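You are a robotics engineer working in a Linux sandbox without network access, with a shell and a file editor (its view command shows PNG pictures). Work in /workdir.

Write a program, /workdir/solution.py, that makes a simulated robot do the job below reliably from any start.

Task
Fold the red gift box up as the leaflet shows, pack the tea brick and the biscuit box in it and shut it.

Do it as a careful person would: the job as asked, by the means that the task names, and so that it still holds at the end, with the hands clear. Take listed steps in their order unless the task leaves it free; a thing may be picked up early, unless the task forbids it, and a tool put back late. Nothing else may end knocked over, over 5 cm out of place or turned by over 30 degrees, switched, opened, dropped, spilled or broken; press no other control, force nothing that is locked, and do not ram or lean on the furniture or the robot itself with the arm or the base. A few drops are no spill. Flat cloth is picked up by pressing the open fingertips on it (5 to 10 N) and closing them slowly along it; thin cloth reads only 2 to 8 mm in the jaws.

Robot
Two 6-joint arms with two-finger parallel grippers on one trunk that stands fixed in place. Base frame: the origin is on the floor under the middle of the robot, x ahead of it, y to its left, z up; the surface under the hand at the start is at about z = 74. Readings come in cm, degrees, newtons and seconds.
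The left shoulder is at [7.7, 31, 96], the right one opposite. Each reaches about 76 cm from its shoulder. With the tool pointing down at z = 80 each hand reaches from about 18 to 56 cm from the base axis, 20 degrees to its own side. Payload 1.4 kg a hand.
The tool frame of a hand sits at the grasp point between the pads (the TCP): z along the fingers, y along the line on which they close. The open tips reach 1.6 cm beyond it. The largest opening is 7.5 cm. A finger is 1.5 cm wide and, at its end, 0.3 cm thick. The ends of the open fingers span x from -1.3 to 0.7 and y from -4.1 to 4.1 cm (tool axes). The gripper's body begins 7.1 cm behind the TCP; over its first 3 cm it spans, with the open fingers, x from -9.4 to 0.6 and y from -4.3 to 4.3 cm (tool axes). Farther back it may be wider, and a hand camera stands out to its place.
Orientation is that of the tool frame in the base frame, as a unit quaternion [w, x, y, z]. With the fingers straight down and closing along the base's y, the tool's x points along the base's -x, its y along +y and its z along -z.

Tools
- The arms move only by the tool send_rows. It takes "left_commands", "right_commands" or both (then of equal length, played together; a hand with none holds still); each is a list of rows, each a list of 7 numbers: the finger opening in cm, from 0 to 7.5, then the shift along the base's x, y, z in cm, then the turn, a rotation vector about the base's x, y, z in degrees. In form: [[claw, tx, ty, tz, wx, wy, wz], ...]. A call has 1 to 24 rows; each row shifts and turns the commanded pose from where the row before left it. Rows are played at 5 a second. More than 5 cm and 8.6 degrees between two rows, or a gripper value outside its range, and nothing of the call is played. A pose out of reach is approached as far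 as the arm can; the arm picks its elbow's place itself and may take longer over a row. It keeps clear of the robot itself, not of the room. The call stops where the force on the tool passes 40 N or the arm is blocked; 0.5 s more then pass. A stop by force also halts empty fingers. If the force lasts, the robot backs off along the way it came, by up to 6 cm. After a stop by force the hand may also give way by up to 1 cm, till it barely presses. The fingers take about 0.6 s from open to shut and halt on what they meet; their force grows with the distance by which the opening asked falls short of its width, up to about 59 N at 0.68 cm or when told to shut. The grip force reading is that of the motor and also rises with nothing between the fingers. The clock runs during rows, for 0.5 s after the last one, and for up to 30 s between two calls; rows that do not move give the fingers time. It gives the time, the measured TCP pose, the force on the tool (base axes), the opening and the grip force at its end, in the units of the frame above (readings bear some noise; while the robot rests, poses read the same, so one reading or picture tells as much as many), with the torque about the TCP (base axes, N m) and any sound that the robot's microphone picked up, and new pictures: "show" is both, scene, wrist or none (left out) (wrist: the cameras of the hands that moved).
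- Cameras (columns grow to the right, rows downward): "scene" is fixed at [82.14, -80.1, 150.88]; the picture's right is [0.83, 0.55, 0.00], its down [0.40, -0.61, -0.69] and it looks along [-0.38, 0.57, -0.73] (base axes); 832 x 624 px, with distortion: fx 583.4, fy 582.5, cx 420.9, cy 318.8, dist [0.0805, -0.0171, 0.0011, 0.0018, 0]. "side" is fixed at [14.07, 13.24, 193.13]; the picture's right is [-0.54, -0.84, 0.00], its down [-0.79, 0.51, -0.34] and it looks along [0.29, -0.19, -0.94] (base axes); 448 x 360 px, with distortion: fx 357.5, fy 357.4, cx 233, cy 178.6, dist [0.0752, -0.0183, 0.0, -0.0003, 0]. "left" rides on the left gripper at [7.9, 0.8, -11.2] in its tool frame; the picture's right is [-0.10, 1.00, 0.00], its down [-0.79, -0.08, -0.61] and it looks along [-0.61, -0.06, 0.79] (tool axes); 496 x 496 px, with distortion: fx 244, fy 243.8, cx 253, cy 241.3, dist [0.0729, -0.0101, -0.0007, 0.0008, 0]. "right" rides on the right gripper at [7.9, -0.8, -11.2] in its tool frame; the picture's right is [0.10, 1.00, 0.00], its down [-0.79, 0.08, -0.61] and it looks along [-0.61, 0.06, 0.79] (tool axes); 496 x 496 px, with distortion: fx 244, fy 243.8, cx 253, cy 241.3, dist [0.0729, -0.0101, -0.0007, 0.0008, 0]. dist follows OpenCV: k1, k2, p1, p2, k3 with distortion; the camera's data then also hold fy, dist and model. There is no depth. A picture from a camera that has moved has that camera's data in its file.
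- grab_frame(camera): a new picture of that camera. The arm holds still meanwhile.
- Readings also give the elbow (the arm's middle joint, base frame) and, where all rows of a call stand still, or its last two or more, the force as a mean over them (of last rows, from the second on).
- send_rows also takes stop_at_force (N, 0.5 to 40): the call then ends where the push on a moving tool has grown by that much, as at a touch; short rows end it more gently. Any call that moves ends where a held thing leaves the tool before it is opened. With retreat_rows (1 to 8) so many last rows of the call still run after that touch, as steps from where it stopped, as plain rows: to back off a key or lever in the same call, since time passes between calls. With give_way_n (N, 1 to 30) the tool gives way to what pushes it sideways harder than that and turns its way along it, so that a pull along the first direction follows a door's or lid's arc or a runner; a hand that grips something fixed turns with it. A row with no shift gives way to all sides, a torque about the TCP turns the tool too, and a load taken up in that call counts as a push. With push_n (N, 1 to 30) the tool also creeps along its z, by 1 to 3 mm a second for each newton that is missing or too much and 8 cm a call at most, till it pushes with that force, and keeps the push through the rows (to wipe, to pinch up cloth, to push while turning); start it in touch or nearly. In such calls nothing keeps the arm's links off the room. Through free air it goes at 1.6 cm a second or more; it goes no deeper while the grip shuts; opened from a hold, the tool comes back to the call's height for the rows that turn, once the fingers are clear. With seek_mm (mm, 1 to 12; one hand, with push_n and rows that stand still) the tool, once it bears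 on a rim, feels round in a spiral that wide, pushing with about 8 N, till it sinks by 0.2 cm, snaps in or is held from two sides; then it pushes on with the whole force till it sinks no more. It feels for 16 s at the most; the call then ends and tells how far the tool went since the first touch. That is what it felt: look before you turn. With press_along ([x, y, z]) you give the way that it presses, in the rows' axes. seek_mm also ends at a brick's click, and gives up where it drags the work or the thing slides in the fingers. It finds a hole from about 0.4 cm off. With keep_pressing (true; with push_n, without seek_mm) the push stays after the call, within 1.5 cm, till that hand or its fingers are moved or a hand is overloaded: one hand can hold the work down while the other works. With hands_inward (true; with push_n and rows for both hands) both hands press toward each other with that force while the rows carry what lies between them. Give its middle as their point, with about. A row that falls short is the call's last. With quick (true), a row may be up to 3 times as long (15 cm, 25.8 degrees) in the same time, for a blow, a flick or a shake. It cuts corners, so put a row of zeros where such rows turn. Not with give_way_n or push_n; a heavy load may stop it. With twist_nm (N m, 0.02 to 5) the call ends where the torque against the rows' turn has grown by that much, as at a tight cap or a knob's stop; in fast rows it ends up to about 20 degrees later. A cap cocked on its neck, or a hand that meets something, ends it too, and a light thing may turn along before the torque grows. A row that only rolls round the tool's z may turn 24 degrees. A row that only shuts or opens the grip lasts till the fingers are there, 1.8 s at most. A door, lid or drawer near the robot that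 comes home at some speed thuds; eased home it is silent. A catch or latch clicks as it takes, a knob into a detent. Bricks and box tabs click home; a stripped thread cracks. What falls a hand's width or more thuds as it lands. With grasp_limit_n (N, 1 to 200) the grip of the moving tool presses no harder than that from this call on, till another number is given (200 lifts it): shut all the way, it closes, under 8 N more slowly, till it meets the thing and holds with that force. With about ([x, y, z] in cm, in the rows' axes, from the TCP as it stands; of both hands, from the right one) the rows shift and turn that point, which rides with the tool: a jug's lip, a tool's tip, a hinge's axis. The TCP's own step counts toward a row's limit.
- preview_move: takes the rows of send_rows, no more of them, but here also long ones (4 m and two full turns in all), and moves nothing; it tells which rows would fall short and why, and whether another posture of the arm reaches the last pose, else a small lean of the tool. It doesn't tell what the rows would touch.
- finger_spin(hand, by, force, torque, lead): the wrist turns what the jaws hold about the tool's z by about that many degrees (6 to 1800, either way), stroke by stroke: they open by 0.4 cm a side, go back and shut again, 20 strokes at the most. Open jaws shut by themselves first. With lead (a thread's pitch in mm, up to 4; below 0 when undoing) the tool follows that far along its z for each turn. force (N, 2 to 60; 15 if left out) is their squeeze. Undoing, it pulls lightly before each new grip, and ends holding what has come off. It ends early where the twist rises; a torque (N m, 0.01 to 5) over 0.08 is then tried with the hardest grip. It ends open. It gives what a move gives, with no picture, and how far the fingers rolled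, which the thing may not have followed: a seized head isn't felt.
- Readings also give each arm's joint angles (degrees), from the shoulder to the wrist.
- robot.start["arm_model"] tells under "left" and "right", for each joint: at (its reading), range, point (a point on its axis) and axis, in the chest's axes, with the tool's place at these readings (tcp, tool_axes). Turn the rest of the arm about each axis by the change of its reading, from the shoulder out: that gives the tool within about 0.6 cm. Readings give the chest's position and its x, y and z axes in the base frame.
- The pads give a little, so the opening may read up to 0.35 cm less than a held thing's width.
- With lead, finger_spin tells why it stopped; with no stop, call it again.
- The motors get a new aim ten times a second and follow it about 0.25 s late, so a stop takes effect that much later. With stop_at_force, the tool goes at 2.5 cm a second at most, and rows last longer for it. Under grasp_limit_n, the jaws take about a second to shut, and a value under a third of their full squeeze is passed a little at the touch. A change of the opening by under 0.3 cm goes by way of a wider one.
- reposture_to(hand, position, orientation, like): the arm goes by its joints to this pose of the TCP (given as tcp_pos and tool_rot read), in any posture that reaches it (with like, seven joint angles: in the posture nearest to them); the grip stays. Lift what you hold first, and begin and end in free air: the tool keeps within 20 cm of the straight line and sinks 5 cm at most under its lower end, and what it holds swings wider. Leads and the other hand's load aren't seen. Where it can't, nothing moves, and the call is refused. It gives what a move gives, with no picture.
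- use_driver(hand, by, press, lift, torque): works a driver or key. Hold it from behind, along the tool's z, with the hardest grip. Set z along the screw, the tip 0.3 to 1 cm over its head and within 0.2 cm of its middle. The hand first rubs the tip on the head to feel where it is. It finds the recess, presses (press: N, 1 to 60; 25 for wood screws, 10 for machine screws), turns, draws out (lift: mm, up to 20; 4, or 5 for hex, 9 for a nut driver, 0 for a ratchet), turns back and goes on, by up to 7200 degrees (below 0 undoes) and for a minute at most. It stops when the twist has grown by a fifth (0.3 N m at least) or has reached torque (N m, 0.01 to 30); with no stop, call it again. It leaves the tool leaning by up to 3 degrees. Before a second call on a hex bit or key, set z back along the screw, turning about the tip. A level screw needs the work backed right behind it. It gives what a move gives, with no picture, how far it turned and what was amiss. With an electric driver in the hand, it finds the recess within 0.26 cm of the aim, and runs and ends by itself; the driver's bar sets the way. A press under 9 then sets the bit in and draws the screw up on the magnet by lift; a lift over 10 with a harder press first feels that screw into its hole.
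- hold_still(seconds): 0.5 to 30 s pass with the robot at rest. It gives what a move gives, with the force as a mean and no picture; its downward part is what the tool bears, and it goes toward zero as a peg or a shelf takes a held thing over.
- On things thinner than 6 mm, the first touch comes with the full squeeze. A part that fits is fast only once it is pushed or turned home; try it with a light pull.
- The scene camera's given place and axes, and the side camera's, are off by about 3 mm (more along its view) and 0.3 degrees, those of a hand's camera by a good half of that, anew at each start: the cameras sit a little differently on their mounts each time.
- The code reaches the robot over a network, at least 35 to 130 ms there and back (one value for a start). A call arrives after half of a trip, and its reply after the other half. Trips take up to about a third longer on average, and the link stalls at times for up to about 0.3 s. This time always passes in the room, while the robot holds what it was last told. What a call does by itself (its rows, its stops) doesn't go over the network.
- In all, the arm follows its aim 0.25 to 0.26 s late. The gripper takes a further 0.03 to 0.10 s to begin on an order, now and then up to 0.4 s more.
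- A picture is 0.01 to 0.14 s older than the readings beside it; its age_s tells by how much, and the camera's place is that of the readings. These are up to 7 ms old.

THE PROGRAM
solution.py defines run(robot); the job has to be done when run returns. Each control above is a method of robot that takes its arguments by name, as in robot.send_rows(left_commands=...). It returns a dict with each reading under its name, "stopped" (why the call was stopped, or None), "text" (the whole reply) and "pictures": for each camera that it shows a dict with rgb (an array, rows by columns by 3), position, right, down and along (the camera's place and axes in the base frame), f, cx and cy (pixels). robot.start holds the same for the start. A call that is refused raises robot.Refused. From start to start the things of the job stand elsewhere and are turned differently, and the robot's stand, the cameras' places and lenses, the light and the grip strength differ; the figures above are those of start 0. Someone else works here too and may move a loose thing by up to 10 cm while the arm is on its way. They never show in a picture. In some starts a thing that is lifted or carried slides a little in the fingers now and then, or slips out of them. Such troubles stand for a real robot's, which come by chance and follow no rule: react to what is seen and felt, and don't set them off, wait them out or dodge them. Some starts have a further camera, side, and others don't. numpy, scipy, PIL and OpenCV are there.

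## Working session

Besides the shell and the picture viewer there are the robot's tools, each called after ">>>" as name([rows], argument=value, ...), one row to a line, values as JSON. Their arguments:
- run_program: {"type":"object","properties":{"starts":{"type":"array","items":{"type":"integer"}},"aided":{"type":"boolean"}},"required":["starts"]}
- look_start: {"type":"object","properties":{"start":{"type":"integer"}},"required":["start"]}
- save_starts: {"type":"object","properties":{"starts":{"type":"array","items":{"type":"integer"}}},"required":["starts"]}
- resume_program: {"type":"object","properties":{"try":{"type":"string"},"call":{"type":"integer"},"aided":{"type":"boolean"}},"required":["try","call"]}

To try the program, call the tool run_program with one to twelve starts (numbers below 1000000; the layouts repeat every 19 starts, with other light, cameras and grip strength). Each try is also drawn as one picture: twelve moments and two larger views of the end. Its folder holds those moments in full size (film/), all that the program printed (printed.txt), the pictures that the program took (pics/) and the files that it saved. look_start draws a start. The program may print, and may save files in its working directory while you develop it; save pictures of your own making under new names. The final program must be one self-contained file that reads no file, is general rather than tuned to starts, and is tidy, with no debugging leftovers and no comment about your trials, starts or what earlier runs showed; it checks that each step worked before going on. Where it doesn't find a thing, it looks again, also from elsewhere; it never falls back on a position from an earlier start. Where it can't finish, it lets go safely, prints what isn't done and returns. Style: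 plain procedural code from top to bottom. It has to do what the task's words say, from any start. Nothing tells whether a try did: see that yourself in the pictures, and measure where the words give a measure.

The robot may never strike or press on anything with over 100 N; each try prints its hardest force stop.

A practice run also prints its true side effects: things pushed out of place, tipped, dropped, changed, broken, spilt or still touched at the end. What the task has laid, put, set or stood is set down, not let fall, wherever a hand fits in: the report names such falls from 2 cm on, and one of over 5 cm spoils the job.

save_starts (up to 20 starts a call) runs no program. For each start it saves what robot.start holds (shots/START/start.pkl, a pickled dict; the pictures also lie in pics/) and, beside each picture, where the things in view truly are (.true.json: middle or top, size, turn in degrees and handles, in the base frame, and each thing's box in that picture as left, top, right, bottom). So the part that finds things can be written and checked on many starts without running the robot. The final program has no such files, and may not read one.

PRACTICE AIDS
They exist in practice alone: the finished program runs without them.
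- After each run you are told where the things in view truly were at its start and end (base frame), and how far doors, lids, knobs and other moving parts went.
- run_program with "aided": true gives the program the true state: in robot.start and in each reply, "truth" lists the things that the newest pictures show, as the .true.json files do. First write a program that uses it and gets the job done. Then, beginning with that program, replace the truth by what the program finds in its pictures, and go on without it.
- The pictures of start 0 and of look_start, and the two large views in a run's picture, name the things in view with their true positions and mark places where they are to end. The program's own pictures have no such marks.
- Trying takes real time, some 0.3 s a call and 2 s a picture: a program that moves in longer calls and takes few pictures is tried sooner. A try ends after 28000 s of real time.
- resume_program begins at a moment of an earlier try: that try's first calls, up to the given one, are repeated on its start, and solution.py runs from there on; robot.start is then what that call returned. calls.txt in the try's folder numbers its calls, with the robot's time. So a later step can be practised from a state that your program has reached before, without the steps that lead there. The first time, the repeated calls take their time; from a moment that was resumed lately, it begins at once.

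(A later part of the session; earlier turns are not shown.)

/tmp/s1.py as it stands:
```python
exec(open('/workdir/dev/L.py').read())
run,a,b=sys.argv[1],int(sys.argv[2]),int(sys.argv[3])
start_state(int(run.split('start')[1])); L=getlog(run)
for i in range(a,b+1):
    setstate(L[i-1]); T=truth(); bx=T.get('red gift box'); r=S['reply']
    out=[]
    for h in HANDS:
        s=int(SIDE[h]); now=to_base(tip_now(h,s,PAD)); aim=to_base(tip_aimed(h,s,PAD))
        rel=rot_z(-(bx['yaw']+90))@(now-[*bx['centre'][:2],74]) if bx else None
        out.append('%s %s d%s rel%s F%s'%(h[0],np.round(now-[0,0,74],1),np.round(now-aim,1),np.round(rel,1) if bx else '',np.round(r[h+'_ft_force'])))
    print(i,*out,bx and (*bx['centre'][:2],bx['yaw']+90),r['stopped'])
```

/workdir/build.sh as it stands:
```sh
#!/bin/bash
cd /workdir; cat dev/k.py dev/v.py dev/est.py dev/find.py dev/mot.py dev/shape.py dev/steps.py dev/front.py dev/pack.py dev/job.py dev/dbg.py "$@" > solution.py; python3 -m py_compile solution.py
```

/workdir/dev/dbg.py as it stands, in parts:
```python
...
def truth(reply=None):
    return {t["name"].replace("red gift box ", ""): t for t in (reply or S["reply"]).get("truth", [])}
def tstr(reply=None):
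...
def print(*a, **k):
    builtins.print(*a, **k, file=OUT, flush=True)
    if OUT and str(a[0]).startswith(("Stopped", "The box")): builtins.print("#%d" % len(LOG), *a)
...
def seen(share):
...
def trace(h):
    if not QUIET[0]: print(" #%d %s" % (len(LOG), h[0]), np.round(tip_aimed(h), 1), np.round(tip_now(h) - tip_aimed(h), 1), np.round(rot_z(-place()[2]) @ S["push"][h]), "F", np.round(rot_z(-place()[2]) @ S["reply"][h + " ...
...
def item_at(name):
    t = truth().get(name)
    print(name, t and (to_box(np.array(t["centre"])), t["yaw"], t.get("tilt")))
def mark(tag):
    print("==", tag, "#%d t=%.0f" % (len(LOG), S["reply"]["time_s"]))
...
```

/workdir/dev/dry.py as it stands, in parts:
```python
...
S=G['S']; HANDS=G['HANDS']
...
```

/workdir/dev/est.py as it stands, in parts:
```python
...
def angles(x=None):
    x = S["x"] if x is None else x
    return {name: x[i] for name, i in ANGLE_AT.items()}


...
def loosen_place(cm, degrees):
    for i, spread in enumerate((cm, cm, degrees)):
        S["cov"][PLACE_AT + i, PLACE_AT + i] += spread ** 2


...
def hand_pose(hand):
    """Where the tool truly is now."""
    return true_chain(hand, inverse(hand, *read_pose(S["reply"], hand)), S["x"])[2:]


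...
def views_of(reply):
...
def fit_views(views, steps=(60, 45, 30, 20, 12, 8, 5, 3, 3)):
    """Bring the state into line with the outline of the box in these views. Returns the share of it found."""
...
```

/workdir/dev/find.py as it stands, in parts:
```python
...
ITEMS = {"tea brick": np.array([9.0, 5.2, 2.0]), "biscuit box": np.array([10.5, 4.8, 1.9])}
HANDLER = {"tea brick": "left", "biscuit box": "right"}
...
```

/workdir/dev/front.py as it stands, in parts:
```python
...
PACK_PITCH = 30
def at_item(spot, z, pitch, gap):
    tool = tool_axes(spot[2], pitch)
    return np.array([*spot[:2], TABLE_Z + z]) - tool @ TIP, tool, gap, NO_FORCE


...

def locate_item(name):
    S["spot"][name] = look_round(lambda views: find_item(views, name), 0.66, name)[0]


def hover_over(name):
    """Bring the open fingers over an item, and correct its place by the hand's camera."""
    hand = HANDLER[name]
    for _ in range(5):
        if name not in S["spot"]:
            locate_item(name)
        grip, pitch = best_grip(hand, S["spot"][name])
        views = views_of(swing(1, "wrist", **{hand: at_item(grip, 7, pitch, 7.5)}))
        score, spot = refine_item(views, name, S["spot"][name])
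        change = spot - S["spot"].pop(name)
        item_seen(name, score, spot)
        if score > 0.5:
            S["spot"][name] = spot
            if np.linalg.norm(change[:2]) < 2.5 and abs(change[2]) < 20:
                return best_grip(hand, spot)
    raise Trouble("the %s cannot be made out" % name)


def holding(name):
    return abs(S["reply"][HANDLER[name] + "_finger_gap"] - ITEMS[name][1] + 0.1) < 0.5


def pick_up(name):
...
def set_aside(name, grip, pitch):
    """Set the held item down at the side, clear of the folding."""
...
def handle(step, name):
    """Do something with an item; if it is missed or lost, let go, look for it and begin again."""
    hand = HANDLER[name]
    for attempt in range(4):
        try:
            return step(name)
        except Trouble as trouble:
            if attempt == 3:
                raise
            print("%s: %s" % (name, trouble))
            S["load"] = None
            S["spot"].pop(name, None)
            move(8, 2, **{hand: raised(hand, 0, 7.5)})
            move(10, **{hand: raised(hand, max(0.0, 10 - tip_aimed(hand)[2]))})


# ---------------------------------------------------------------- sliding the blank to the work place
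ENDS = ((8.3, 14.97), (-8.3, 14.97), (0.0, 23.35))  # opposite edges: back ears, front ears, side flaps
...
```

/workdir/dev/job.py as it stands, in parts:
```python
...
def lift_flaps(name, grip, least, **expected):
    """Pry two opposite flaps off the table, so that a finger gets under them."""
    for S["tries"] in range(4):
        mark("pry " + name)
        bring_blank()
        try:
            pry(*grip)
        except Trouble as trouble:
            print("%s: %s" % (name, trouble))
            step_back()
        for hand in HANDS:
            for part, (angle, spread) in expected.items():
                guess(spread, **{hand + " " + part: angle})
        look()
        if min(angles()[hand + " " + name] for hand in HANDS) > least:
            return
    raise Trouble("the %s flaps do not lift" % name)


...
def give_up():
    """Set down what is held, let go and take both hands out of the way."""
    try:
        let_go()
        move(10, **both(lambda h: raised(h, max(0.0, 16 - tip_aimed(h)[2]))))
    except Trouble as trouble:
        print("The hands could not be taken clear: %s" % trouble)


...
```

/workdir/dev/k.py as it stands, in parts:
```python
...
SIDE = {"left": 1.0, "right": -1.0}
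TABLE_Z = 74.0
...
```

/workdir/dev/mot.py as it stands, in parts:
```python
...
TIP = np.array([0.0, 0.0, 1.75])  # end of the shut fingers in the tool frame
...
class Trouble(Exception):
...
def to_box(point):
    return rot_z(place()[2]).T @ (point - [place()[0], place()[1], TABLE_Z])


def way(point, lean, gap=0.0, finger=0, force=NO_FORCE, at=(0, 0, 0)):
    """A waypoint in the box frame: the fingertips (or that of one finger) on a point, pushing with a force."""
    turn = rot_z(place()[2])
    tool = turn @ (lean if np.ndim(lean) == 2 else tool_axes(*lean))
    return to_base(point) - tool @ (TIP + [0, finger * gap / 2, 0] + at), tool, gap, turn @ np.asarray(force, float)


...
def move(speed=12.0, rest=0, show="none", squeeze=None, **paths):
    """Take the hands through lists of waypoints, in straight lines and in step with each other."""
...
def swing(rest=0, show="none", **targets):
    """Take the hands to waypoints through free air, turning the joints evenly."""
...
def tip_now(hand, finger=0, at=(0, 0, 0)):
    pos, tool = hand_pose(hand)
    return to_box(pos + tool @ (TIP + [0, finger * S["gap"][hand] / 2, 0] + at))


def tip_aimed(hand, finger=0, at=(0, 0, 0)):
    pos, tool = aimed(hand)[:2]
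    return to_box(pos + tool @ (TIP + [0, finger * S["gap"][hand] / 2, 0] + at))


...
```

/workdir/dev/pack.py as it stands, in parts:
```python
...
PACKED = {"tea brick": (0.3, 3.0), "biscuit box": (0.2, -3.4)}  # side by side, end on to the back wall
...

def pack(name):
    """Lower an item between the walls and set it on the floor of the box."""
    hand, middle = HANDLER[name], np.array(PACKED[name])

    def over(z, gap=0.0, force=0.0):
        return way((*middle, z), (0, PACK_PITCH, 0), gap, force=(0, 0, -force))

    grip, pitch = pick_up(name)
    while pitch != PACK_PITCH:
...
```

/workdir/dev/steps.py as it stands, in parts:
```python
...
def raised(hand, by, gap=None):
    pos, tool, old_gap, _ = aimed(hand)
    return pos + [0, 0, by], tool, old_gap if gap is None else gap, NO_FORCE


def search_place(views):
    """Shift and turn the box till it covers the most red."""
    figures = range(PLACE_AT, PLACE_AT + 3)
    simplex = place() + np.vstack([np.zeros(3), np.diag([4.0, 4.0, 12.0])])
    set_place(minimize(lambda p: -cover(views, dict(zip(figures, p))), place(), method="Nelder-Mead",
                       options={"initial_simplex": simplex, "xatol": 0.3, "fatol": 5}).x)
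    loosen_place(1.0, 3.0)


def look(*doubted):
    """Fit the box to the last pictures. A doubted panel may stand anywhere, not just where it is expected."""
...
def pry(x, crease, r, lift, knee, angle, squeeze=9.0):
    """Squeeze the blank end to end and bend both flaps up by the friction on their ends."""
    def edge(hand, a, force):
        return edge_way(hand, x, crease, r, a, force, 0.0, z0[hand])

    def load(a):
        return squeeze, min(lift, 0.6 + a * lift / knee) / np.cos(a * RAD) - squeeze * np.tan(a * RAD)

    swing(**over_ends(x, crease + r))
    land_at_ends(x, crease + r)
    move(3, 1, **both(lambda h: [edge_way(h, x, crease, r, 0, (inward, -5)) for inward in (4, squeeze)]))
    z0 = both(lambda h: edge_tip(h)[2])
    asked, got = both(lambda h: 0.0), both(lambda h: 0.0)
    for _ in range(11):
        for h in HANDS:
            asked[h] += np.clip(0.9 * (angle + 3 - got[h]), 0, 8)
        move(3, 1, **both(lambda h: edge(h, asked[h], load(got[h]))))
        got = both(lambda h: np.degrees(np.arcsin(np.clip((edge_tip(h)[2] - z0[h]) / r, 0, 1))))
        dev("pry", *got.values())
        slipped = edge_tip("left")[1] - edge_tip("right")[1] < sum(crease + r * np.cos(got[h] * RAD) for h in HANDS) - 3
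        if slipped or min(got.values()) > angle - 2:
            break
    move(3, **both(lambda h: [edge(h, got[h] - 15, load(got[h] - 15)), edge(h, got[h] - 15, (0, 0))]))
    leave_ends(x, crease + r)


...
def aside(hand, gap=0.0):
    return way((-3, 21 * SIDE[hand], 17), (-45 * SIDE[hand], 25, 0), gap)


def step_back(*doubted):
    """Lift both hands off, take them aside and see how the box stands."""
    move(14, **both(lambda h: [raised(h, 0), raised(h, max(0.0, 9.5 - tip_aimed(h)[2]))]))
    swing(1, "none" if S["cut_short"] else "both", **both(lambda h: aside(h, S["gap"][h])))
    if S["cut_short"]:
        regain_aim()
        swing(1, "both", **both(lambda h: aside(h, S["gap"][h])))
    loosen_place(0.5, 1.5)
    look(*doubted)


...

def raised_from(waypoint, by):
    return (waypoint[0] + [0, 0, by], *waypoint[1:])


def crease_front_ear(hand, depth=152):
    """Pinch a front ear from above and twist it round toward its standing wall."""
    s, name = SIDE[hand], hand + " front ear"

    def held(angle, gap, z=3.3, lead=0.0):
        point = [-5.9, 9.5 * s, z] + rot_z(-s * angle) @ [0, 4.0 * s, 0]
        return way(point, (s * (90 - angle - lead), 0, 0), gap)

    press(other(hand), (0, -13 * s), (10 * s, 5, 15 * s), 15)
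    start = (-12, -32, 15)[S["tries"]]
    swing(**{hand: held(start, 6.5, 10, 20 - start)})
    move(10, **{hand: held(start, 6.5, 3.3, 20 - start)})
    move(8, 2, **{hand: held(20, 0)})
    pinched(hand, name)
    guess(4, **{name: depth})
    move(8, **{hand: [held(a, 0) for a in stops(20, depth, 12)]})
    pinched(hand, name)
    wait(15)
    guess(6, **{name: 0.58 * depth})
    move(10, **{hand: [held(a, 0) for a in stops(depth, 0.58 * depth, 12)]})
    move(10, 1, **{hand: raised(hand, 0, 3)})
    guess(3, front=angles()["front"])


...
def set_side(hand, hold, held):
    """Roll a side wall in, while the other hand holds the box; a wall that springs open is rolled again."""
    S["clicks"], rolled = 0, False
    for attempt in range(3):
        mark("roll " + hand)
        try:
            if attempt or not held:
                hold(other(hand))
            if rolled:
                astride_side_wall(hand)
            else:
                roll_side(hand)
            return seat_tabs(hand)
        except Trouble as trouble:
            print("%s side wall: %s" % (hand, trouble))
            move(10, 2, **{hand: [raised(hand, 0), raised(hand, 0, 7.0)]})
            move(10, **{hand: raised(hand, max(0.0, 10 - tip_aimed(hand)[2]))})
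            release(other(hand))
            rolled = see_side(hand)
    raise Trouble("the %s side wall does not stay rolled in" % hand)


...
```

```bash
cd /workdir && python3 /tmp/s1.py 063_start48 58 64; echo; python3 /tmp/s1.py 063_start48 80 86; echo; python3 /tmp/s1.py 063_start49 57 62; echo; python3 /tmp/s1.py 063_start49 79 84; echo; python3 /tmp/s1.py 063_start49 94 99; echo; python3 /tmp/s1.py 063_start54 59 68; for s in 50 51 52 53 55 56 57 59; do awk '/== pry inner/{p=1} /== pry back/{p=0} p' runs/063_start$s/log.txt | grep " pry " | head -2 | tail -1; done
```

```text
58 l [38.5 34.6  4.9] d[-0.1 -0.1 -0.1] rel[-0.3 24.2  4.9] F[ 3. -0. -1.] r [ 37.  -14.1   5. ] d[-0.2  0.2 -0. ] rel[ -0.1 -24.6   5. ] F[ 2.  2. -0.] (37.9, 10.5, -2.0) None
59 l [38.4 34.8  0.9] d[-0.3 -0.  -0.1] rel[-0.4 24.3  0.9] F[ 2. -1.  0.] r [ 36.8 -14.4   0.8] d[-0.4 -0.1 -0.2] rel[ -0.2 -24.9   0.8] F[-1. -1.  1.] (37.9, 10.5, -2.0) None
60 l [37.9 34.7 -0.1] d[-0.7 -0.1 -0.1] rel[-0.8 24.2 -0.1] F[-0. -1.  5.] r [ 36.4 -14.6  -0.3] d[-0.8 -0.3 -0.3] rel[ -0.6 -25.1  -0.3] F[-1. -1.  4.] (37.9, 10.5, -2.0) None
61 l [37.8 31.9 -0.1] d[-0.8 -1.9 -0.1] rel[-1.1 22.9 -0.1] F[1. 3. 2.] r [37.3 -9.9  0.2] d[0.1 3.2 0.2] rel[ -0.8 -18.8   0.2] F[-3. -2.  1.] (38.5, 8.9, -1.0) None
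62 l [37.7 29.9  0.7] d[-0.9 -3.6 -0.1] rel[-0.6 22.8  0.7] F[ 1.  1. -1.] r [38.7 -8.1  2.4] d[1.5 4.9 1.3] rel[ -0.3 -15.3   2.4] F[ 1. -0. -1.] (38.7, 7.2, 1.0) None
63 l [38.2 31.3  0.1] d[-0.3 -2.   1.1] rel[ 0.  23.2  0.1] F[-2. -0.  1.] r [ 37.4 -12.4   1. ] d[0.2 0.5 0.3] rel[ -1.6 -20.5   1. ] F[0. 0. 0.] (38.6, 8.1, 1.0) None
64 l [38.2 36.1  0.2] d[-0.4  0.  -0.1] rel[ 0.1 28.   0.2] F[3. 1. 0.] r [ 36.8 -15.6   0.9] d[-0.3 -0.  -0.1] rel[ -2.2 -23.6   0.9] F[ 3.  2. -2.] (38.6, 8.1, 1.0) None

80 l [38.1 36.1  5. ] d[-0.  0. -0.] rel[-0.1 24.3  5. ] F[ 3.  0. -2.] r [ 38.1 -12.8   4.9] d[-0.1  0.2 -0.1] rel[ -0.1 -24.6   4.9] F[ 3.  1. -0.] (38.2, 11.8, 0.0) None
81 l [37.9 36.2  1. ] d[-0.2  0.1  0. ] rel[-0.3 24.4  1. ] F[-0. -0.  1.] r [ 38.  -12.9   0.8] d[-0.3  0.1 -0.2] rel[ -0.2 -24.7   0.8] F[-2. -1.  1.] (38.2, 11.8, 0.0) None
82 l [37.4 36.1 -0.2] d[-0.7  0.  -0.2] rel[-0.8 24.3 -0.2] F[-0. -1.  5.] r [ 37.6 -13.2  -0.3] d[-0.7 -0.1 -0.3] rel[ -0.6 -25.   -0.3] F[-2.  0.  8.] (38.2, 11.8, 0.0) None
83 l [37.4 33.8 -0.1] d[-0.6 -1.2 -0.1] rel[-0.5 22.9 -0.1] F[2. 6. 3.] r [ 37.6 -12.1  -0.2] d[-0.7 -0.2 -0.2] rel[ -1.2 -23.1  -0.2] F[-1. -9.  5.] (38.3, 11.0, 1.0) None
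84 l [37.9 34.5  1. ] d[-0.1 -0.4  0.2] rel[-0.7 22.7  1. ] F[ 4.  9. -1.] r [ 37.8 -11.3   0.6] d[-0.4  0.4 -0.1] rel[ -0.8 -23.1   0.6] F[ 0. -8. -0.] (38.6, 11.8, 0.0) None
85 l [37.9 34.3  1.9] d[-0.2 -0.3  0.1] rel[-0.8 22.5  1.9] F[ 2.  8. -0.] r [ 37.9 -11.1   1.8] d[-0.3  0.4  0.2] rel[ -0.8 -22.9   1.8] F[-1. -8.  1.] (38.7, 11.8, 0.0) None
86 l [37.9 34.   2.7] d[-0.1 -0.3  0.1] rel[-0.4 22.3  2.7] F[ 2.  6. -0.] r [ 37.9 -10.7   3. ] d[-0.3  0.6  0.5] rel[ -1.2 -22.4   3. ] F[-2. -9.  2.] (38.7, 11.8, 1.0) None

57 l [37.4 36.   4.8] d[ 0.1 -0.1 -0.2] rel[-0.3 24.3  4.8] F[ 5.  0. -1.] r [ 38.4 -13.    5.1] d[-0.  -0.   0.1] rel[ -0.2 -24.7   5.1] F[ 3.  3. -1.] (38.1, 11.7, 1.0) None
58 l [37.2 36.   0.7] d[-0.1 -0.  -0.3] rel[-0.5 24.3  0.7] F[1. 0. 1.] r [ 38.2 -13.1   1. ] d[-0.2 -0.1 -0. ] rel[ -0.3 -24.8   1. ] F[1. 1. 1.] (38.1, 11.7, 1.0) None
59 l [36.9 36.   0. ] d[-0.4 -0.1  0. ] rel[-0.8 24.3  0. ] F[-1. -2.  8.] r [ 37.5 -13.4  -0.5] d[-0.9 -0.4 -0.5] rel[ -1.  -25.1  -0.5] F[-1. -0.  5.] (38.1, 11.7, 1.0) None
60 l [37.  32.8  0.1] d[-0.3 -2.2  0.1] rel[-1.  23.1  0.1] F[2. 2. 4.] r [37.9 -8.6 -0.1] d[-0.5  3.2 -0.1] rel[ -1.6 -18.3  -0.1] F[-2. -1.  1.] (38.8, 9.7, 2.0) None
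61 l [36.9 31.2  0.9] d[-0.4 -3.7 -0.1] rel[-0.4 23.1  0.9] F[ 2.  1. -1.] r [39.4 -6.8  2.2] d[1.  4.9 1.3] rel[ -0.6 -14.9   2.2] F[ 0. -0. -1.] (38.9, 8.1, 4.0) None
62 l [37.  31.9  0.3] d[-0.3 -2.7  1.2] rel[-0.6 23.2  0.3] F[-1. -5.  9.] r [ 38.5 -11.3   0.9] d[0.3 0.4 0.4] rel[ -1.3 -20.    0.9] F[1. 1. 0.] (38.8, 8.8, 3.0) None

79 l [37.6 36.   4.8] d[ 0.  -0.1 -0.2] rel[-0.2 24.3  4.8] F[ 4.  0. -0.] r [ 38.3 -13.1   5.1] d[-0.  -0.1  0.1] rel[ -0.3 -24.8   5.1] F[ 3.  1. -0.] (38.2, 11.7, 1.0) None
80 l [37.4 35.9  0.7] d[-0.2 -0.1 -0.3] rel[-0.4 24.2  0.7] F[ 1. -1.  1.] r [ 38.1 -13.2   1. ] d[-0.3 -0.1 -0. ] rel[ -0.5 -24.9   1. ] F[0. 1. 2.] (38.2, 11.7, 1.0) None
81 l [37.2 35.9  0.1] d[-0.4 -0.1  0.1] rel[-0.6 24.2  0.1] F[ 0. -1.  8.] r [ 37.5 -13.5  -0.5] d[-0.9 -0.3 -0.5] rel[ -1.1 -25.1  -0.5] F[-1. -1.  4.] (38.2, 11.7, 1.0) None
82 l [37.2 35.5  0.1] d[-0.4  0.5  0.1] rel[-1.1 22.8  0.1] F[1. 9. 7.] r [ 37.7 -10.4  -0.2] d[-0.7  1.5 -0.2] rel[ -0.6 -23.1  -0.2] F[-1. -5.  2.] (38.3, 12.7, 0.0) None
83 l [37.5 31.3  0.8] d[-0.2 -3.4 -0.3] rel[-1.  21.9  0.8] F[ 2.  0. -2.] r [38.8 -7.7  1.2] d[0.4 4.1 0.5] rel[ -0.3 -17.2   1.2] F[ 0. -1. -3.] (38.8, 9.5, 1.0) None
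84 l [37.2 31.4  0.3] d[-0.4 -3.2  1.3] rel[-1.1 21.9  0.3] F[-1. -6.  7.] r [38.5 -9.9 -0.2] d[0.2 1.7 0.3] rel[ -0.5 -19.4  -0.2] F[-0.  4.  3.] (38.7, 9.5, 1.0) None

94 l [37.8 35.7  4.8] d[-0.1 -0.1 -0.2] rel[-0.2 24.3  4.8] F[ 4.  1. -1.] r [ 38.5 -13.4   5. ] d[-0.1 -0.1  0. ] rel[ -0.3 -24.8   5. ] F[4. 2. 0.] (38.4, 11.4, 1.0) None
95 l [37.7 35.7  0.7] d[-0.2 -0.1 -0.3] rel[-0.3 24.3  0.7] F[-0. -0.  1.] r [ 38.5 -13.4   0.9] d[-0.1 -0.1 -0.1] rel[ -0.4 -24.8   0.9] F[-0.  0.  1.] (38.4, 11.4, 1.0) None
96 l [37.4 35.6  0. ] d[-0.5 -0.2  0. ] rel[-0.6 24.2  0. ] F[-1.  0.  9.] r [ 37.8 -13.7  -0.5] d[-0.8 -0.3 -0.5] rel[ -1.1 -25.1  -0.5] F[-2. -0.  3.] (38.4, 11.4, 1.0) None
97 l [37.4 35.1  0.1] d[-0.4  0.3  0.1] rel[-1.2 22.8  0.1] F[ 1. 10.  6.] r [ 37.8 -10.8  -0.4] d[-0.8  1.3 -0.4] rel[ -0.8 -23.1  -0.4] F[-3. -6.  3.] (38.6, 12.3, 0.0) None
98 l [37.8 34.1  0.8] d[-0.1 -0.4 -0.2] rel[-1.1 22.9  0.8] F[ 1.  8. -1.] r [ 38.1 -11.7   0.2] d[-0.4  0.3 -0.3] rel[ -0.8 -22.9   0.2] F[ -1. -10.  -1.] (38.9, 11.2, 0.0) None
99 l [38.  34.   1.8] d[ 0.1 -0.3 -0.1] rel[-1.  22.8  1.8] F[ 2.  6. -1.] r [ 38.1 -11.6   1.5] d[-0.4  0.3  0.1] rel[ -0.9 -22.8   1.5] F[-1. -9.  1.] (39.0, 11.2, 0.0) None

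59 l [38.4 36.1  4.9] d[-0.1  0.1 -0.1] rel[-0.1 24.7  4.9] F[4. 0. 1.] r [ 37.5 -13.    4.9] d[-0.1  0.1 -0.1] rel[ -0.2 -24.4   4.9] F[ 2.  2. -1.] (38.1, 11.4, -1.0) None
60 l [38.3 36.   0.8] d[-0.2  0.  -0.2] rel[-0.2 24.6  0.8] F[-0.  0.  1.] r [ 37.3 -13.1   0.8] d[-0.3  0.  -0.2] rel[ -0.4 -24.5   0.8] F[1. 0. 1.] (38.1, 11.4, -1.0) None
61 l [38.  36.  -0.3] d[-0.5 -0.  -0.3] rel[-0.5 24.6 -0.3] F[-0. -0.  5.] r [ 36.8 -13.3  -0.1] d[-0.8 -0.1 -0.1] rel[ -0.8 -24.7  -0.1] F[-0. -0.  6.] (38.1, 11.4, -1.0) None
62 l [38.  35.2 -0.3] d[-0.5  0.2 -0.3] rel[-1.1 23.  -0.3] F[ 2. 10.  3.] r [ 37.1 -11.   -0. ] d[-0.5  0.9 -0. ] rel[ -0.4 -23.1  -0. ] F[-2. -7.  3.] (38.3, 12.1, -2.0) None
63 l [38.4 34.5  0.7] d[-0.1 -0.3  0. ] rel[-1.  23.1  0.7] F[ 2.  8. -2.] r [ 37.3 -11.5   1.1] d[-0.3  0.3  0.2] rel[ -0.5 -22.9   1.1] F[-0. -8. -1.] (38.6, 11.4, -2.0) None
64 l [38.5 34.3  1.6] d[-0.  -0.2  0. ] rel[-0.9 22.9  1.6] F[2. 8. 0.] r [ 37.3 -11.3   2.1] d[-0.3  0.3  0.3] rel[ -0.5 -22.8   2.1] F[ -1. -10.   2.] (38.6, 11.4, -2.0) None
65 l [38.5 34.   2.5] d[ 0.  -0.3  0.1] rel[-0.9 22.6  2.5] F[2. 8. 1.] r [ 37.3 -10.9   3. ] d[-0.3  0.5  0.3] rel[ -0.5 -22.3   3. ] F[ -3. -10.   2.] (38.6, 11.4, -2.0) None
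66 l [38.5 33.5  3.4] d[ 0.  -0.3  0.1] rel[-0.9 22.1  3.4] F[2. 8. 1.] r [ 37.3 -10.4   3.9] d[-0.3  0.5  0.4] rel[ -0.5 -21.8   3.9] F[-0. -8.  3.] (38.6, 11.4, -2.0) None
67 l [38.9 29.6  3. ] d[ 0.4 -3.6 -1. ] rel[-0.2 19.1  3. ] F[1. 1. 0.] r [38.2 -5.2  3.7] d[ 0.6  5.2 -0.6] rel[ -0.3 -15.7   3.7] F[-2. -2.  0.] (38.7, 10.5, -1.0) None
68 l [38.2 34.2  1.2] d[-0.3 -0.3 -0.2] rel[-0.9 23.7  1.2] F[-2.  0.  1.] r [ 37.3 -11.3   2. ] d[-0.2  0.1 -0.1] rel[ -1.  -21.8   2. ] F[-1. -1. -1.] (38.7, 10.5, -1.0) None
   pry 8.5 7.8 Ri=1 Li=2 Rt=2 Lt=2 Ro=2 Lo=2 
   pry 8.4 9.7 Li=2 Ri=2 Lt=2 Rt=2 Lo=2 Ro=2 
   pry 9.2 8.1 Ri=1 Li=2 Rt=1 Lt=2 Ro=2 Lo=3 
   pry 6.8 9.4 Li=1 Ri=2 Lt=1 Rt=2 Lo=2 Ro=2 
   pry 7.8 9.6 Li=2 Ri=2 Lt=2 Rt=2 Lo=2 Ro=2 
   pry 7.6 6.9 Ri=1 Li=1 Rt=1 Lt=2 Ro=2 Lo=2 
   pry 9.1 10.1 Li=2 Ri=2 Rt=3 Lt=2 Ro=2 Lo=2 
   pry 8.6 8.0 Ri=2 Li=2 Rt=2 Lt=2 Ro=2 Lo=2 
```

```bash
cd /workdir && grep -lE "(tea brick|biscuit box): " runs/0[5-6]*/log.txt; grep -hE "(tea brick|biscuit box): " runs/0[5-6]*/log.txt | cut -c1-200; ls runs | cut -c1-3 | uniq -c | tail -14; grep -h "in hand" runs/06[0-3]*/log.txt | cut -c1-40 | tr '\n' ';'; grep -hE "^#[0-9]+ (tea|bis)" runs/063*/log.txt | cut -c1-70 | awk '$4<0.75' 
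```

```text
runs/060_start22/log.txt
runs/060_start23/log.txt
runs/061_start40/log.txt
runs/061_start43/log.txt
runs/062_start22/log.txt
runs/063_start49/log.txt
runs/063_start54/log.txt
runs/063_start55/log.txt
runs/063_start58/log.txt
tea brick: the fingers missed the tea brick
biscuit box: the fingers missed the biscuit box
tea brick: the fingers missed the tea brick
tea brick: stopped in row 8 (left hand): the held thing left the tool; the commanded pose is now the measured one
biscuit box: the fingers missed the biscuit box
tea brick: the fingers missed the tea brick
biscuit box: the fingers missed the biscuit box
biscuit box: the fingers missed the biscuit box
tea brick: an item lies out of reach
tea brick: an item lies out of reach
tea brick: an item lies out of reach
      1 051
      1 052
      1 053
      1 054
      1 055
      1 056
      1 057
      1 058
      4 059
      6 060
     10 061
      4 062
     12 063
      1 064
   in hand 0.4 0.1 -0.1 0.6 71.7 F=86 B=;   in hand 0.7 0.0 -0.1 -0.2 86.2 F=86 B;   in hand 0.5 0.1 0.2 -0.2 64.7 F=87 B=;   in hand 0.7 0.0 -0.1 -0.1 79.4 F=87 B;   in hand 0.3 0.1 -0.1 0.2 72.2 F=85 B=;   in hand 0.8 -0.0 0.0 -0.4 83.3 F=85 B;   in hand 0.3 0.1 0.0 0.5 67.7 F=87 B=8;   in hand 1.0 0.0 0.1 -1.0 80.4 F=87 B=;   in hand 0.7 -0.0 0.1 0.1 63.4 F=86 B=;   in hand 0.5 0.0 -0.2 0.3 81.3 F=86 B=;   in hand 0.3 -0.1 -0.2 0.6 70.8 F=87 B;   in hand 1.1 -0.1 0.1 -1.1 83.4 F=87 B;   in hand 0.3 -0.1 -0.0 0.4 69.4 F=86 B;   in hand 1.2 0.1 0.2 -1.3 79.6 F=86 B=;   in hand 0.4 0.0 -0.0 0.6 66.9 F=87 B=;   in hand 0.7 -0.0 -0.1 -0.3 78.5 F=87 ;   in hand 0.4 0.0 -0.0 0.7 69.6 F=86 B=;   in hand 0.9 0.1 -0.2 -0.5 80.9 F=86 B;   in hand 0.2 -0.2 -0.3 1.2 62.5 F=85 B;   in hand 0.8 0.1 0.0 -0.8 82.2 F=85 B=;   in hand 0.4 -0.0 -0.0 0.3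 68.2 F=86 B;   in hand 1.1 0.1 0.2 -0.9 78.0 F=86 B=;   in hand 0.4 -0.2 -0.1 0.5 74.8 F=87 B;   in hand 0.8 0.0 -0.2 -0.3 86.0 F=87 B;   in hand 0.2 0.0 -0.1 0.7 70.4 F=87 B=;   in hand 0.9 0.1 -0.1 -0.5 76.3 F=87 B;   in hand -0.0 0.0 -0.4 0.5 65.7 F=87 B;   in hand 0.7 0.2 -0.3 0.1 75.9 F=87 B=;#13 tea brick 0.64 [ 49.   19.4 -80.5] [ 0.3  0.3 -0.5]
#13 tea brick 0.64 [51.9 38.3 81.9] [-0.4  0.8 -0.1]
```

```bash
cd /workdir && python3 - <<'E'
p='/workdir/dev/steps.py'; s=open(p).read()
s=s.replace("(inward, -5)) for inward in (4, squeeze)]","(inward, -6)) for inward in (1, 2.5, 4, 5.5, 7, squeeze)]")
open(p,'w').write(s)
p='/workdir/dev/job.py'; s=open(p).read()
s=s.replace('''for S["tries"] in range(4):
        mark("pry''','''for _ in range(6):
        mark("pry''')
open(p,'w').write(s)
E
./build.sh && timeout 500 python3 dev/dry.py 3 2>&1 | tail -15 | cut -c1-200
```

```text
dry calls 326 time 683
CARD 0.4 right grip right front ear 88 of 2 | press(other(hand), (-0.3, -5.2 * s), (0, 27, 9 * s), 15)
CARD 0.4 right grip right front ear 88 of 7 | move(14, **both(lambda h: [raised(h, 0), raised(h, max(0.0, 9.5 - tip_
BEAM 2.9 left grip 4 of 5 | move(8, **{hand: behind(low, out=1.6)})
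```

```bash
cd /workdir && python3 - <<'E'
p='/workdir/dev/pack.py'; s=open(p).read()
a=s.index('def pack(name):')
s=s[:a]+'''def lower_into_box(name):
    """Lower the held item between the walls and set it on the floor of the box."""
    hand, middle = HANDLER[name], np.array(PACKED[name])

    def over(z, gap=0.0, force=0.0):
        return way((*middle, z), (0, PACK_PITCH, 0), gap, force=(0, 0, -force))

    views = views_of(move(10, 1, "wrist", **{hand: over(10)}))
    loosen_place(0.3, 1.0)
    seen(fit_views(views))
    offset = lie_in_hand(name, views)
    middle[0] -= offset[0]
    for _ in range(3):
        move(6, 1, **{hand: over(8.6)})
        middle -= 0.7 * (tip_now(hand) - tip_aimed(hand))[:2] * (1, 0)
        move(4, **{hand: over(5.0 - offset[2])})
        trace(hand)
        if tip_now(hand)[2] < 6.0 - offset[2]:
            break
        middle[0] += 0.5
    move(6, **{hand: over(2.3 - offset[2])})
    middle[0] = min(6.25 - ITEMS[name][0] / 2 - offset[0], 0.4) - (tip_now(hand) - tip_aimed(hand))[0]
    move(3, **{hand: over(2.1 - offset[2])})
    move(2, 1, **{hand: over(1.2 - offset[2], force=2)})
    trace(hand)
    if not holding(name) or tip_now(hand)[2] > 2.0 - offset[2]:
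        raise Trouble("the %s did not reach the floor of the box" % name)
    S["load"] = None
    move(6, 1, **{hand: over(1.2 - offset[2], ITEMS[name][1] + 0.9)})
    move(10, **{hand: over(9.5, ITEMS[name][1] + 0.9)})


def pack(name):
    """Carry an item over the side wall into the box. If it does not go in, take it back."""
    hand, s = HANDLER[name], SIDE[HANDLER[name]]
    way_in = [way((x, y * s, z), (0, PACK_PITCH, 0)) for x, y, z in ((0, 25, 2.6), (-3.5, 20, 10), (-3.5, 8, 10))]
    grip, pitch = pick_up(name)
    if pitch != PACK_PITCH and not near_box(grip):
        set_aside(name, grip, pitch)
        grip, pitch = pick_up(name)
    try:
        move(12, **{hand: at_item(grip, 10, pitch, 0.0) if near_box(grip) else way_in})
        lower_into_box(name)
    except Trouble:
        if S["load"] and holding(name):
            move(8, **{hand: [raised_to(hand, 10)] + way_in[::-1]})
            set_aside(name, spot_under(hand), PACK_PITCH)
        raise
    swing(1, "both", **{hand: aside(hand)})
    loosen_place(0.7, 2.0)
    look()
    item_at(name)
'''
open(p,'w').write(s)

p='/workdir/dev/front.py'; s=open(p).read()
s=s.replace('''def locate_item(name):''','''def near_box(spot):
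    """Whether a spot lies in or beside the box, once its walls stand."""
    return angles()["left outer"] > 45 and abs(to_box(np.r_[spot[:2], TABLE_Z])[1]) < 18


def spot_under(hand):
    pos, tool = hand_pose(hand)
    return np.r_[(pos + tool @ TIP)[:2], np.degrees(np.arctan2(-tool[0, 1], tool[1, 1]))]


def locate_item(name):''')
s=s.replace("at_item(grip, 7, pitch, 7.5)}))","at_item(grip, 9 if near_box(grip) else 7, pitch, 7.5)}))")
a=s.index('    for attempt in range(4):\n        try:\n            return step(name)'); b=s.index('# ---------------------------------------------------------------- sliding')
s=s[:a]+'''    for _ in range(4):
        try:
            return step(name)
        except Trouble as trouble:
            print("%s: %s" % (name, trouble))
            if S["load"]:
                S["load"], S["spot"][name] = None, spot_under(hand)
            move(8, 2, **{hand: raised(hand, 0, 7.5)})
            move(10, **{hand: raised_to(hand, 10)})
    raise Trouble("the %s cannot be handled" % name)


'''+s[b:]
open(p,'w').write(s)

p='/workdir/dev/steps.py'; s=open(p).read()
s=s.replace('''def search_place(views):''','''def raised_to(hand, height):
    return raised(hand, max(0.0, height - tip_aimed(hand)[2]))


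def raised_from(waypoint, by):
    return (waypoint[0] + [0, 0, by], *waypoint[1:])


def search_place(views):''')
s=s.replace('''def raised_from(waypoint, by):
    return (waypoint[0] + [0, 0, by], *waypoint[1:])


def crease_front_ear''','def crease_front_ear')
s=s.replace("raised(h, max(0.0, 9.5 - tip_aimed(h)[2]))","raised_to(h, 9.5)").replace("raised(hand, max(0.0, 10 - tip_aimed(hand)[2]))","raised_to(hand, 10)")
open(p,'w').write(s)
p='/workdir/dev/job.py'; s=open(p).read()
s=s.replace("raised(h, max(0.0, 16 - tip_aimed(h)[2]))","raised_to(h, 16)").replace('"""Set down what is held, let go and take both hands out of the way."""','"""Let go and take both hands out of the way."""')
open(p,'w').write(s)
E
cat > dev/e.py <<'E'

import os
DROP = {"60": ("tea brick", 8.6), "61": ("biscuit box", 8.6), "62": ("tea brick", 10)}.get(os.getcwd().split("start")[-1])
if DROP:
    real_lie = lie_in_hand
    def lie_in_hand(name, views):
        global DROP
        out = real_lie(name, views)
        if DROP and DROP[0] == name:
            hand = HANDLER[name]
            if DROP[1] == 10:
                DROP = None
                raise Trouble("test: take it back")
            DROP = None
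            move(8, 2, **{hand: raised(hand, 0, 7.0)})
            item_at(name)
            raise Trouble("test: dropped")
        return out
E
./build.sh dev/e.py && timeout 500 python3 dev/dry.py 7 2>&1 | tail -8 | cut -c1-200
```

```text
dry calls 323 time 678
CARD 0.4 right grip right front ear 88 of 2 | press(other(hand), (-0.3, -5.2 * s), (0, 27, 9 * s), 15)
CARD 0.4 right grip right front ear 88 of 7 | move(14, **both(lambda h: [raised(h, 0), raised_to(h, 9.5)]))
BEAM 2.9 left grip 4 of 5 | move(8, **{hand: behind(low, out=1.6)})
```

```bash
cd /workdir && python3 - <<'E'
p='/workdir/dev/front.py'; s=open(p).read()
s=s.replace('''            if S["load"]:
                S["load"], S["spot"][name] = None, spot_under(hand)
''','''            S["spot"].pop(name, None)
            if S["load"]:
                S["load"], S["spot"][name] = None, spot_under(hand)
''')
open(p,'w').write(s)
import json,glob
for st in range(19):
    f=glob.glob('/workdir/shots/%d/**/*scene*.true.json'%st,recursive=True)[0]; T=json.load(open(f)); T=T if isinstance(T,list) else T.get('things',T)
    print(st,[(t.get('centre'),t.get('yaw')) for t in T if t['name']=='red gift box'],end='; ')
E
grep -m1 "look" runs/063_start48/log.txt; grep -m1 "look" runs/061_start43/log.txt
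```

```text
0 [([35.6, -2.2, 74.1], -118.0)]; 1 [([42.6, 9.1, 74.1], -63.0)]; 2 [([28.6, -1.9, 74.1], -98.0)]; 3 [([35.1, -14.7, 74.1], -58.0)]; 4 [([38.5, -10.7, 74.1], -92.0)]; 5 [([37.8, -9.0, 74.1], -119.0)]; 6 [([40.3, -1.6, 74.1], -56.0)]; 7 [([34.2, 6.2, 74.1], -68.0)]; 8 [([43.5, 3.4, 74.1], -102.0)]; 9 [([32.7, 11.3, 74.1], -129.0)]; 10 [([30.7, 0.0, 74.1], -64.0)]; 11 [([37.1, 5.5, 74.1], -77.0)]; 12 [([44.4, 0.3, 74.1], -83.0)]; 13 [([36.5, 3.5, 74.1], -63.0)]; 14 [([40.0, 1.8, 74.1], -97.0)]; 15 [([35.0, -0.3, 74.1], -92.0)]; 16 [([35.0, -1.1, 74.1], -78.0)]; 17 [([40.6, 3.0, 74.1], -60.0)]; 18 [([39.9, -1.8, 74.1], -92.0)]; #1 look 0.95 [30.8 -0.3 25.7] ([30.7, 0.0], 26.0, 0) 
#1 look 0.99 [ 38.1  -9.8 -28.5] ([37.8, -9.0], -29.0, 0) 
```

```bash
cd /workdir && cat > dev/e.py <<'E'

DROP = None
real_begin, real_lie = begin, lie_in_hand
def begin(robot):
    global DROP
    real_begin(robot)
    c = tuple((truth().get("red gift box") or {}).get("centre", (0, 0))[:2])
    DROP = {(35.1, -14.7): ("tea brick", 1), (38.5, -10.7): ("biscuit box", 1), (37.8, -9.0): ("tea brick", 0)}.get(c)
def lie_in_hand(name, views):
    global DROP
    out = real_lie(name, views)
    if DROP and DROP[0] == name:
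        drop, DROP = DROP[1], None
        if not drop:
            raise Trouble("test: take it back")
        move(8, 4, **{HANDLER[name]: raised(HANDLER[name], 0, 7.0)})
        item_at(name)
        raise Trouble("test: dropped")
    return out
E
./build.sh dev/e.py
```

```text
(no output)
```

>>> run_program(starts=[60,61,62,63,64,65,66,67,68,69,75,76], aided=true)

```text
start 60: the program ran to its end; ended at 788 s after 373 calls; force stops 0; side effects: tea brick was dropped, not set down; tea brick was let fall 8 cm into its place; picture: runs/065_start60/film.png
truly, at the start (base frame, cm): red gift box middle [35.1, -14.7, 74.1], turned -58.0 degrees; tea brick middle [51.1, 18.2, 75.0], turned -71.0 degrees; red gift box inside top [35.5, -14.5, 74.3], turned -58.0 degrees; biscuit box middle [43.1, -44.6, 74.9], turned -135.0 degrees; red gift box right front ear middle [33.9, -29.8, 74.1], turned to -0.0 degrees (shut 90.0, open 0.0); red gift box right inner wall middle [45.9, -31.8, 74.1], turned to 0.0 degrees (shut 90.0, open 0.0); red gift box left inner wall middle [24.4, 2.4, 74.1], turned to 0.0 degrees (shut 90.0, open 0.0); red gift box right wall top middle [44.0, -28.8, 74.1], turned to 0.0 degrees (shut 90.0, open 0.0); red gift box left lid wing middle [44.7, 4.4, 74.1], turned to 0.0 degrees (shut 90.0, open 0.0); red gift box right outer wall middle [42.1, -25.8, 74.1], turned to -0.0 degrees (shut 90.0, open 0.0); red gift box left back ear middle [36.3, 0.4, 74.1], turned to 0.0 degrees (shut 90.0, open 0.0); red gift box left wall top middle [26.3, -0.6, 74.1], turned to 0.0 degrees (shut 90.0, open 0.0)
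truly, at the end (base frame, cm): red gift box middle [38.1, 11.0, 74.1], turned -94.0 degrees; tea brick middle [37.2, 14.4, 75.3], turned -4.0 degrees; red gift box inside top [38.5, 11.0, 74.3], turned -94.0 degrees; biscuit box middle [38.2, 7.3, 75.2], turned 176.0 degrees; red gift box left wall top middle [38.9, 20.5, 80.7], turned to 89.8 degrees (shut 90.0, open 0.0); red gift box right wall top middle [37.4, 1.5, 80.7], turned to 85.8 degrees (shut 90.0, open 0.0); red gift box left front ear middle [35.6, 20.8, 77.3], turned to 89.5 degrees (shut 90.0, open 0.0); red gift box left lid wing middle [39.3, 19.3, 79.0], turned to 97.7 degrees (shut 90.0, open 0.0); red gift box left outer wall middle [38.9, 20.9, 77.4], turned to 89.5 degrees (shut 90.0, open 0.0); red gift box right lid wing middle [38.0, 2.7, 79.0], turned to 97.9 degrees (shut 90.0, open 0.0); red gift box right outer wall middle [37.4, 1.2, 77.4], turned to 89.6 degrees (shut 90.0, open 0.0); red gift box left inner wall middle [38.8, 20.1, 77.5], turned to 89.6 degrees (shut 90.0, open 0.0); red gift box right front ear middle [34.1, 1.8, 77.3], turned to 89.5 degrees (shut 90.0, open 0.0); red gift box right inner wall middle [37.4, 1.9, 77.5], turned to 93.5 degrees (shut 90.0, open 0.0); red gift box right back ear middle [41.0, 1.3, 77.5], turned to 89.5 degrees (shut 90.0, open 0.0); red gift box left back ear middle [42.5, 20.2, 77.5], turned to 89.5 degrees (shut 90.0, open 0.0)
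truly, parts that move: red gift box right front ear turns from 90 (shut) to 0 (open) degrees: -0 at the start, -19.7 to 152.5 on the way, 89.5 at the end; red gift box right inner wall turns from 90 (shut) to 0 (open) degrees: 0 at the start, 0 to 109.4 on the way, 93.5 at the end; red gift box left inner wall turns from 90 (shut) to 0 (open) degrees: 0 at the start, 0 to 99.2 on the way, 89.6 at the end; red gift box right wall top turns from 90 (shut) to 0 (open) degrees: 0 at the start, 0 to 98.5 on the way, 85.8 at the end; red gift box left lid wing turns from 90 (shut) to 0 (open) degrees: 0 at the start, 0 to 172 on the way, 97.7 at the end; red gift box right outer wall turns from 90 (shut) to 0 (open) degrees: -0 at the start, -0.2 to 91.9 on the way, 89.6 at the end; red gift box left back ear turns from 90 (shut) to 0 (open) degrees: 0 at the start, 0 to 172 on the way, 89.5 at the end; red gift box left wall top turns from 90 (shut) to 0 (open) degrees: 0 at the start, 0 to 98.6 on the way, 89.8 at the end
#371 Stopped: the lid does not go all the way down. Not done: shutting the lid.

start 61: the program ran to its end; ended at 824 s after 399 calls; force stops 0; side effects: biscuit box was dropped, not set down; biscuit box was let fall 9 cm into its place; picture: runs/065_start61/film.png
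truly, at the start (base frame, cm): red gift box middle [38.5, -10.7, 74.1], turned -92.0 degrees; tea brick middle [53.0, 26.4, 75.0], turned 94.0 degrees; red gift box inside top [38.9, -10.7, 74.3], turned -92.0 degrees; biscuit box middle [55.5, -35.3, 74.9], turned 35.0 degrees; red gift box right inner wall middle [37.9, -30.9, 74.1], turned to 0.0 degrees (shut 90.0, open 0.0); red gift box right wall top middle [38.0, -27.4, 74.1], turned to 0.0 degrees (shut 90.0, open 0.0); red gift box right front ear middle [29.1, -22.6, 74.1], turned to -0.0 degrees (shut 90.0, open 0.0); red gift box right outer wall middle [38.1, -23.8, 74.1], turned to -0.0 degrees (shut 90.0, open 0.0); red gift box left inner wall middle [39.0, 9.5, 74.1], turned to 0.0 degrees (shut 90.0, open 0.0); red gift box right back ear middle [47.1, -23.1, 74.1], turned to 0.0 degrees (shut 90.0, open 0.0)
truly, at the end (base frame, cm): red gift box middle [37.3, 11.5, 74.1], turned -95.0 degrees; tea brick middle [38.7, 15.0, 75.3], turned 176.0 degrees; red gift box inside top [37.7, 11.5, 74.3], turned -95.0 degrees; biscuit box middle [37.4, 7.9, 75.2], turned -6.0 degrees; red gift box left wall top middle [38.2, 21.0, 80.7], turned to 85.3 degrees (shut 90.0, open 0.0); red gift box right wall top middle [36.4, 2.0, 80.7], turned to 80.3 degrees (shut 90.0, open 0.0); red gift box left front ear middle [34.8, 21.3, 77.4], turned to 89.5 degrees (shut 90.0, open 0.0); red gift box left outer wall middle [38.2, 21.3, 77.4], turned to 89.6 degrees (shut 90.0, open 0.0); red gift box left inner wall middle [38.2, 20.6, 77.5], turned to 94.0 degrees (shut 90.0, open 0.0); red gift box left lid wing middle [39.0, 19.8, 78.0], turned to 97.7 degrees (shut 90.0, open 0.0); red gift box right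 outer wall middle [36.4, 1.7, 77.4], turned to 89.6 degrees (shut 90.0, open 0.0); red gift box right front ear middle [33.0, 2.4, 77.4], turned to 89.5 degrees (shut 90.0, open 0.0); red gift box right inner wall middle [36.5, 2.4, 77.6], turned to 98.9 degrees (shut 90.0, open 0.0); red gift box left back ear middle [41.8, 20.6, 77.5], turned to 89.6 degrees (shut 90.0, open 0.0); red gift box right lid wing middle [37.4, 3.1, 78.0], turned to 97.9 degrees (shut 90.0, open 0.0); red gift box right back ear middle [40.0, 1.7, 77.5], turned to 89.5 degrees (shut 90.0, open 0.0)
truly, parts that move: red gift box right inner wall turns from 90 (shut) to 0 (open) degrees: 0 at the start, -0.1 to 110.9 on the way, 98.9 at the end; red gift box right wall top turns from 90 (shut) to 0 (open) degrees: 0 at the start, -0.1 to 88.3 on the way, 80.3 at the end; red gift box right front ear turns from 90 (shut) to 0 (open) degrees: -0 at the start, -21.4 to 151.8 on the way, 89.5 at the end; red gift box right outer wall turns from 90 (shut) to 0 (open) degrees: -0 at the start, -0.1 to 92.9 on the way, 89.6 at the end; red gift box left inner wall turns from 90 (shut) to 0 (open) degrees: 0 at the start, 0 to 109.9 on the way, 94 at the end; red gift box right back ear turns from 90 (shut) to 0 (open) degrees: 0 at the start, -0.1 to 172 on the way, 89.5 at the end; red gift box right lid wing turns from 90 (shut) to 0 (open) degrees: 0 at the start, 0 to 172 on the way, 97.9 at the end; red gift box front wall turns from 90 (shut) to 0 (open) degrees: 0 at the start, 0 to 144.1 on the way, 87.6 at the end
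#399 The box is folded, packed and shut.

start 62: the program ran to its end; ended at 783 s after 380 calls; force stops 0; side effects: none; picture: runs/065_start62/film.png
truly, at the start (base frame, cm): red gift box middle [37.8, -9.0, 74.1], turned -119.0 degrees; tea brick middle [53.1, 30.5, 75.0], turned 125.0 degrees; red gift box inside top [38.2, -9.2, 74.3], turned -119.0 degrees; biscuit box middle [53.8, -42.8, 74.9], turned -41.0 degrees; red gift box right outer wall middle [31.5, -20.5, 74.1], turned to -0.0 degrees (shut 90.0, open 0.0); red gift box right wall top middle [29.8, -23.7, 74.1], turned to 0.0 degrees (shut 90.0, open 0.0); red gift box right back ear middle [39.9, -24.0, 74.1], turned to 0.0 degrees (shut 90.0, open 0.0); red gift box right inner wall middle [28.1, -26.7, 74.1], turned to 0.0 degrees (shut 90.0, open 0.0); red gift box right front ear middle [24.1, -15.3, 74.1], turned to -0.0 degrees (shut 90.0, open 0.0); red gift box left front ear middle [35.7, 6.0, 74.1], turned to -0.0 degrees (shut 90.0, open 0.0); red gift box back wall middle [45.9, -13.4, 74.1], turned to -0.0 degrees (shut 90.0, open 0.0); red gift box front wall middle [29.8, -4.6, 74.1], turned to 0.0 degrees (shut 90.0, open 0.0); red gift box right lid wing middle [48.4, -27.5, 74.1], turned to 0.0 degrees (shut 90.0, open 0.0); red gift box left outer wall middle [44.1, 2.5, 74.1], turned to -0.0 degrees (shut 90.0, open 0.0); red gift box left wall top middle [45.8, 5.6, 74.1], turned to 0.0 degrees (shut 90.0, open 0.0); red gift box left inner wall middle [47.5, 8.7, 74.1], turned to 0.0 degrees (shut 90.0, open 0.0)
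truly, at the end (base frame, cm): red gift box middle [37.8, 11.0, 74.1], turned -93.0 degrees; tea brick middle [36.4, 23.7, 75.0], turned 177.0 degrees; red gift box inside top [38.2, 10.9, 74.3], turned -93.0 degrees; biscuit box middle [37.8, 7.3, 75.2], turned -3.0 degrees; red gift box left wall top middle [38.3, 20.5, 80.6], turned to 91.4 degrees (shut 90.0, open 0.0); red gift box right wall top middle [37.3, 1.5, 80.7], turned to 83.3 degrees (shut 90.0, open 0.0); red gift box left front ear middle [35.0, 20.6, 77.3], turned to 89.5 degrees (shut 90.0, open 0.0); red gift box left outer wall middle [38.4, 20.8, 77.4], turned to 89.6 degrees (shut 90.0, open 0.0); red gift box left inner wall middle [38.3, 20.1, 77.4], turned to 88.0 degrees (shut 90.0, open 0.0); red gift box right outer wall middle [37.3, 1.1, 77.4], turned to 89.6 degrees (shut 90.0, open 0.0); red gift box left lid wing middle [39.0, 19.3, 78.0], turned to 97.6 degrees (shut 90.0, open 0.0); red gift box right front ear middle [34.0, 1.6, 77.3], turned to 89.5 degrees (shut 90.0, open 0.0); red gift box right inner wall middle [37.3, 1.8, 77.5], turned to 96.0 degrees (shut 90.0, open 0.0); red gift box left back ear middle [41.9, 20.3, 77.5], turned to 89.5 degrees (shut 90.0, open 0.0); red gift box right lid wing middle [38.1, 2.6, 78.0], turned to 97.8 degrees (shut 90.0, open 0.0); red gift box right back ear middle [40.9, 1.3, 77.5], turned to 89.5 degrees (shut 90.0, open 0.0)
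truly, parts that move: red gift box right outer wall turns from 90 (shut) to 0 (open) degrees: -0 at the start, -0.1 to 90.9 on the way, 89.6 at the end; red gift box right wall top turns from 90 (shut) to 0 (open) degrees: 0 at the start, 0 to 99.2 on the way, 83.3 at the end; red gift box right back ear turns from 90 (shut) to 0 (open) degrees: 0 at the start, 0 to 170.5 on the way, 89.5 at the end; red gift box right inner wall turns from 90 (shut) to 0 (open) degrees: 0 at the start, 0 to 109.2 on the way, 96 at the end; red gift box right front ear turns from 90 (shut) to 0 (open) degrees: -0 at the start, -24.7 to 152.4 on the way, 89.5 at the end; red gift box left front ear turns from 90 (shut) to 0 (open) degrees: -0 at the start, -24.7 to 153.4 on the way, 89.5 at the end; red gift box back wall turns from 90 (shut) to 0 (open) degrees: -0 at the start, -0.1 to 92.3 on the way, 84.9 at the end; red gift box front wall turns from 90 (shut) to 0 (open) degrees: 0 at the start, 0 to 145.3 on the way, 89.6 at the end
#380 The box is folded, packed and shut.

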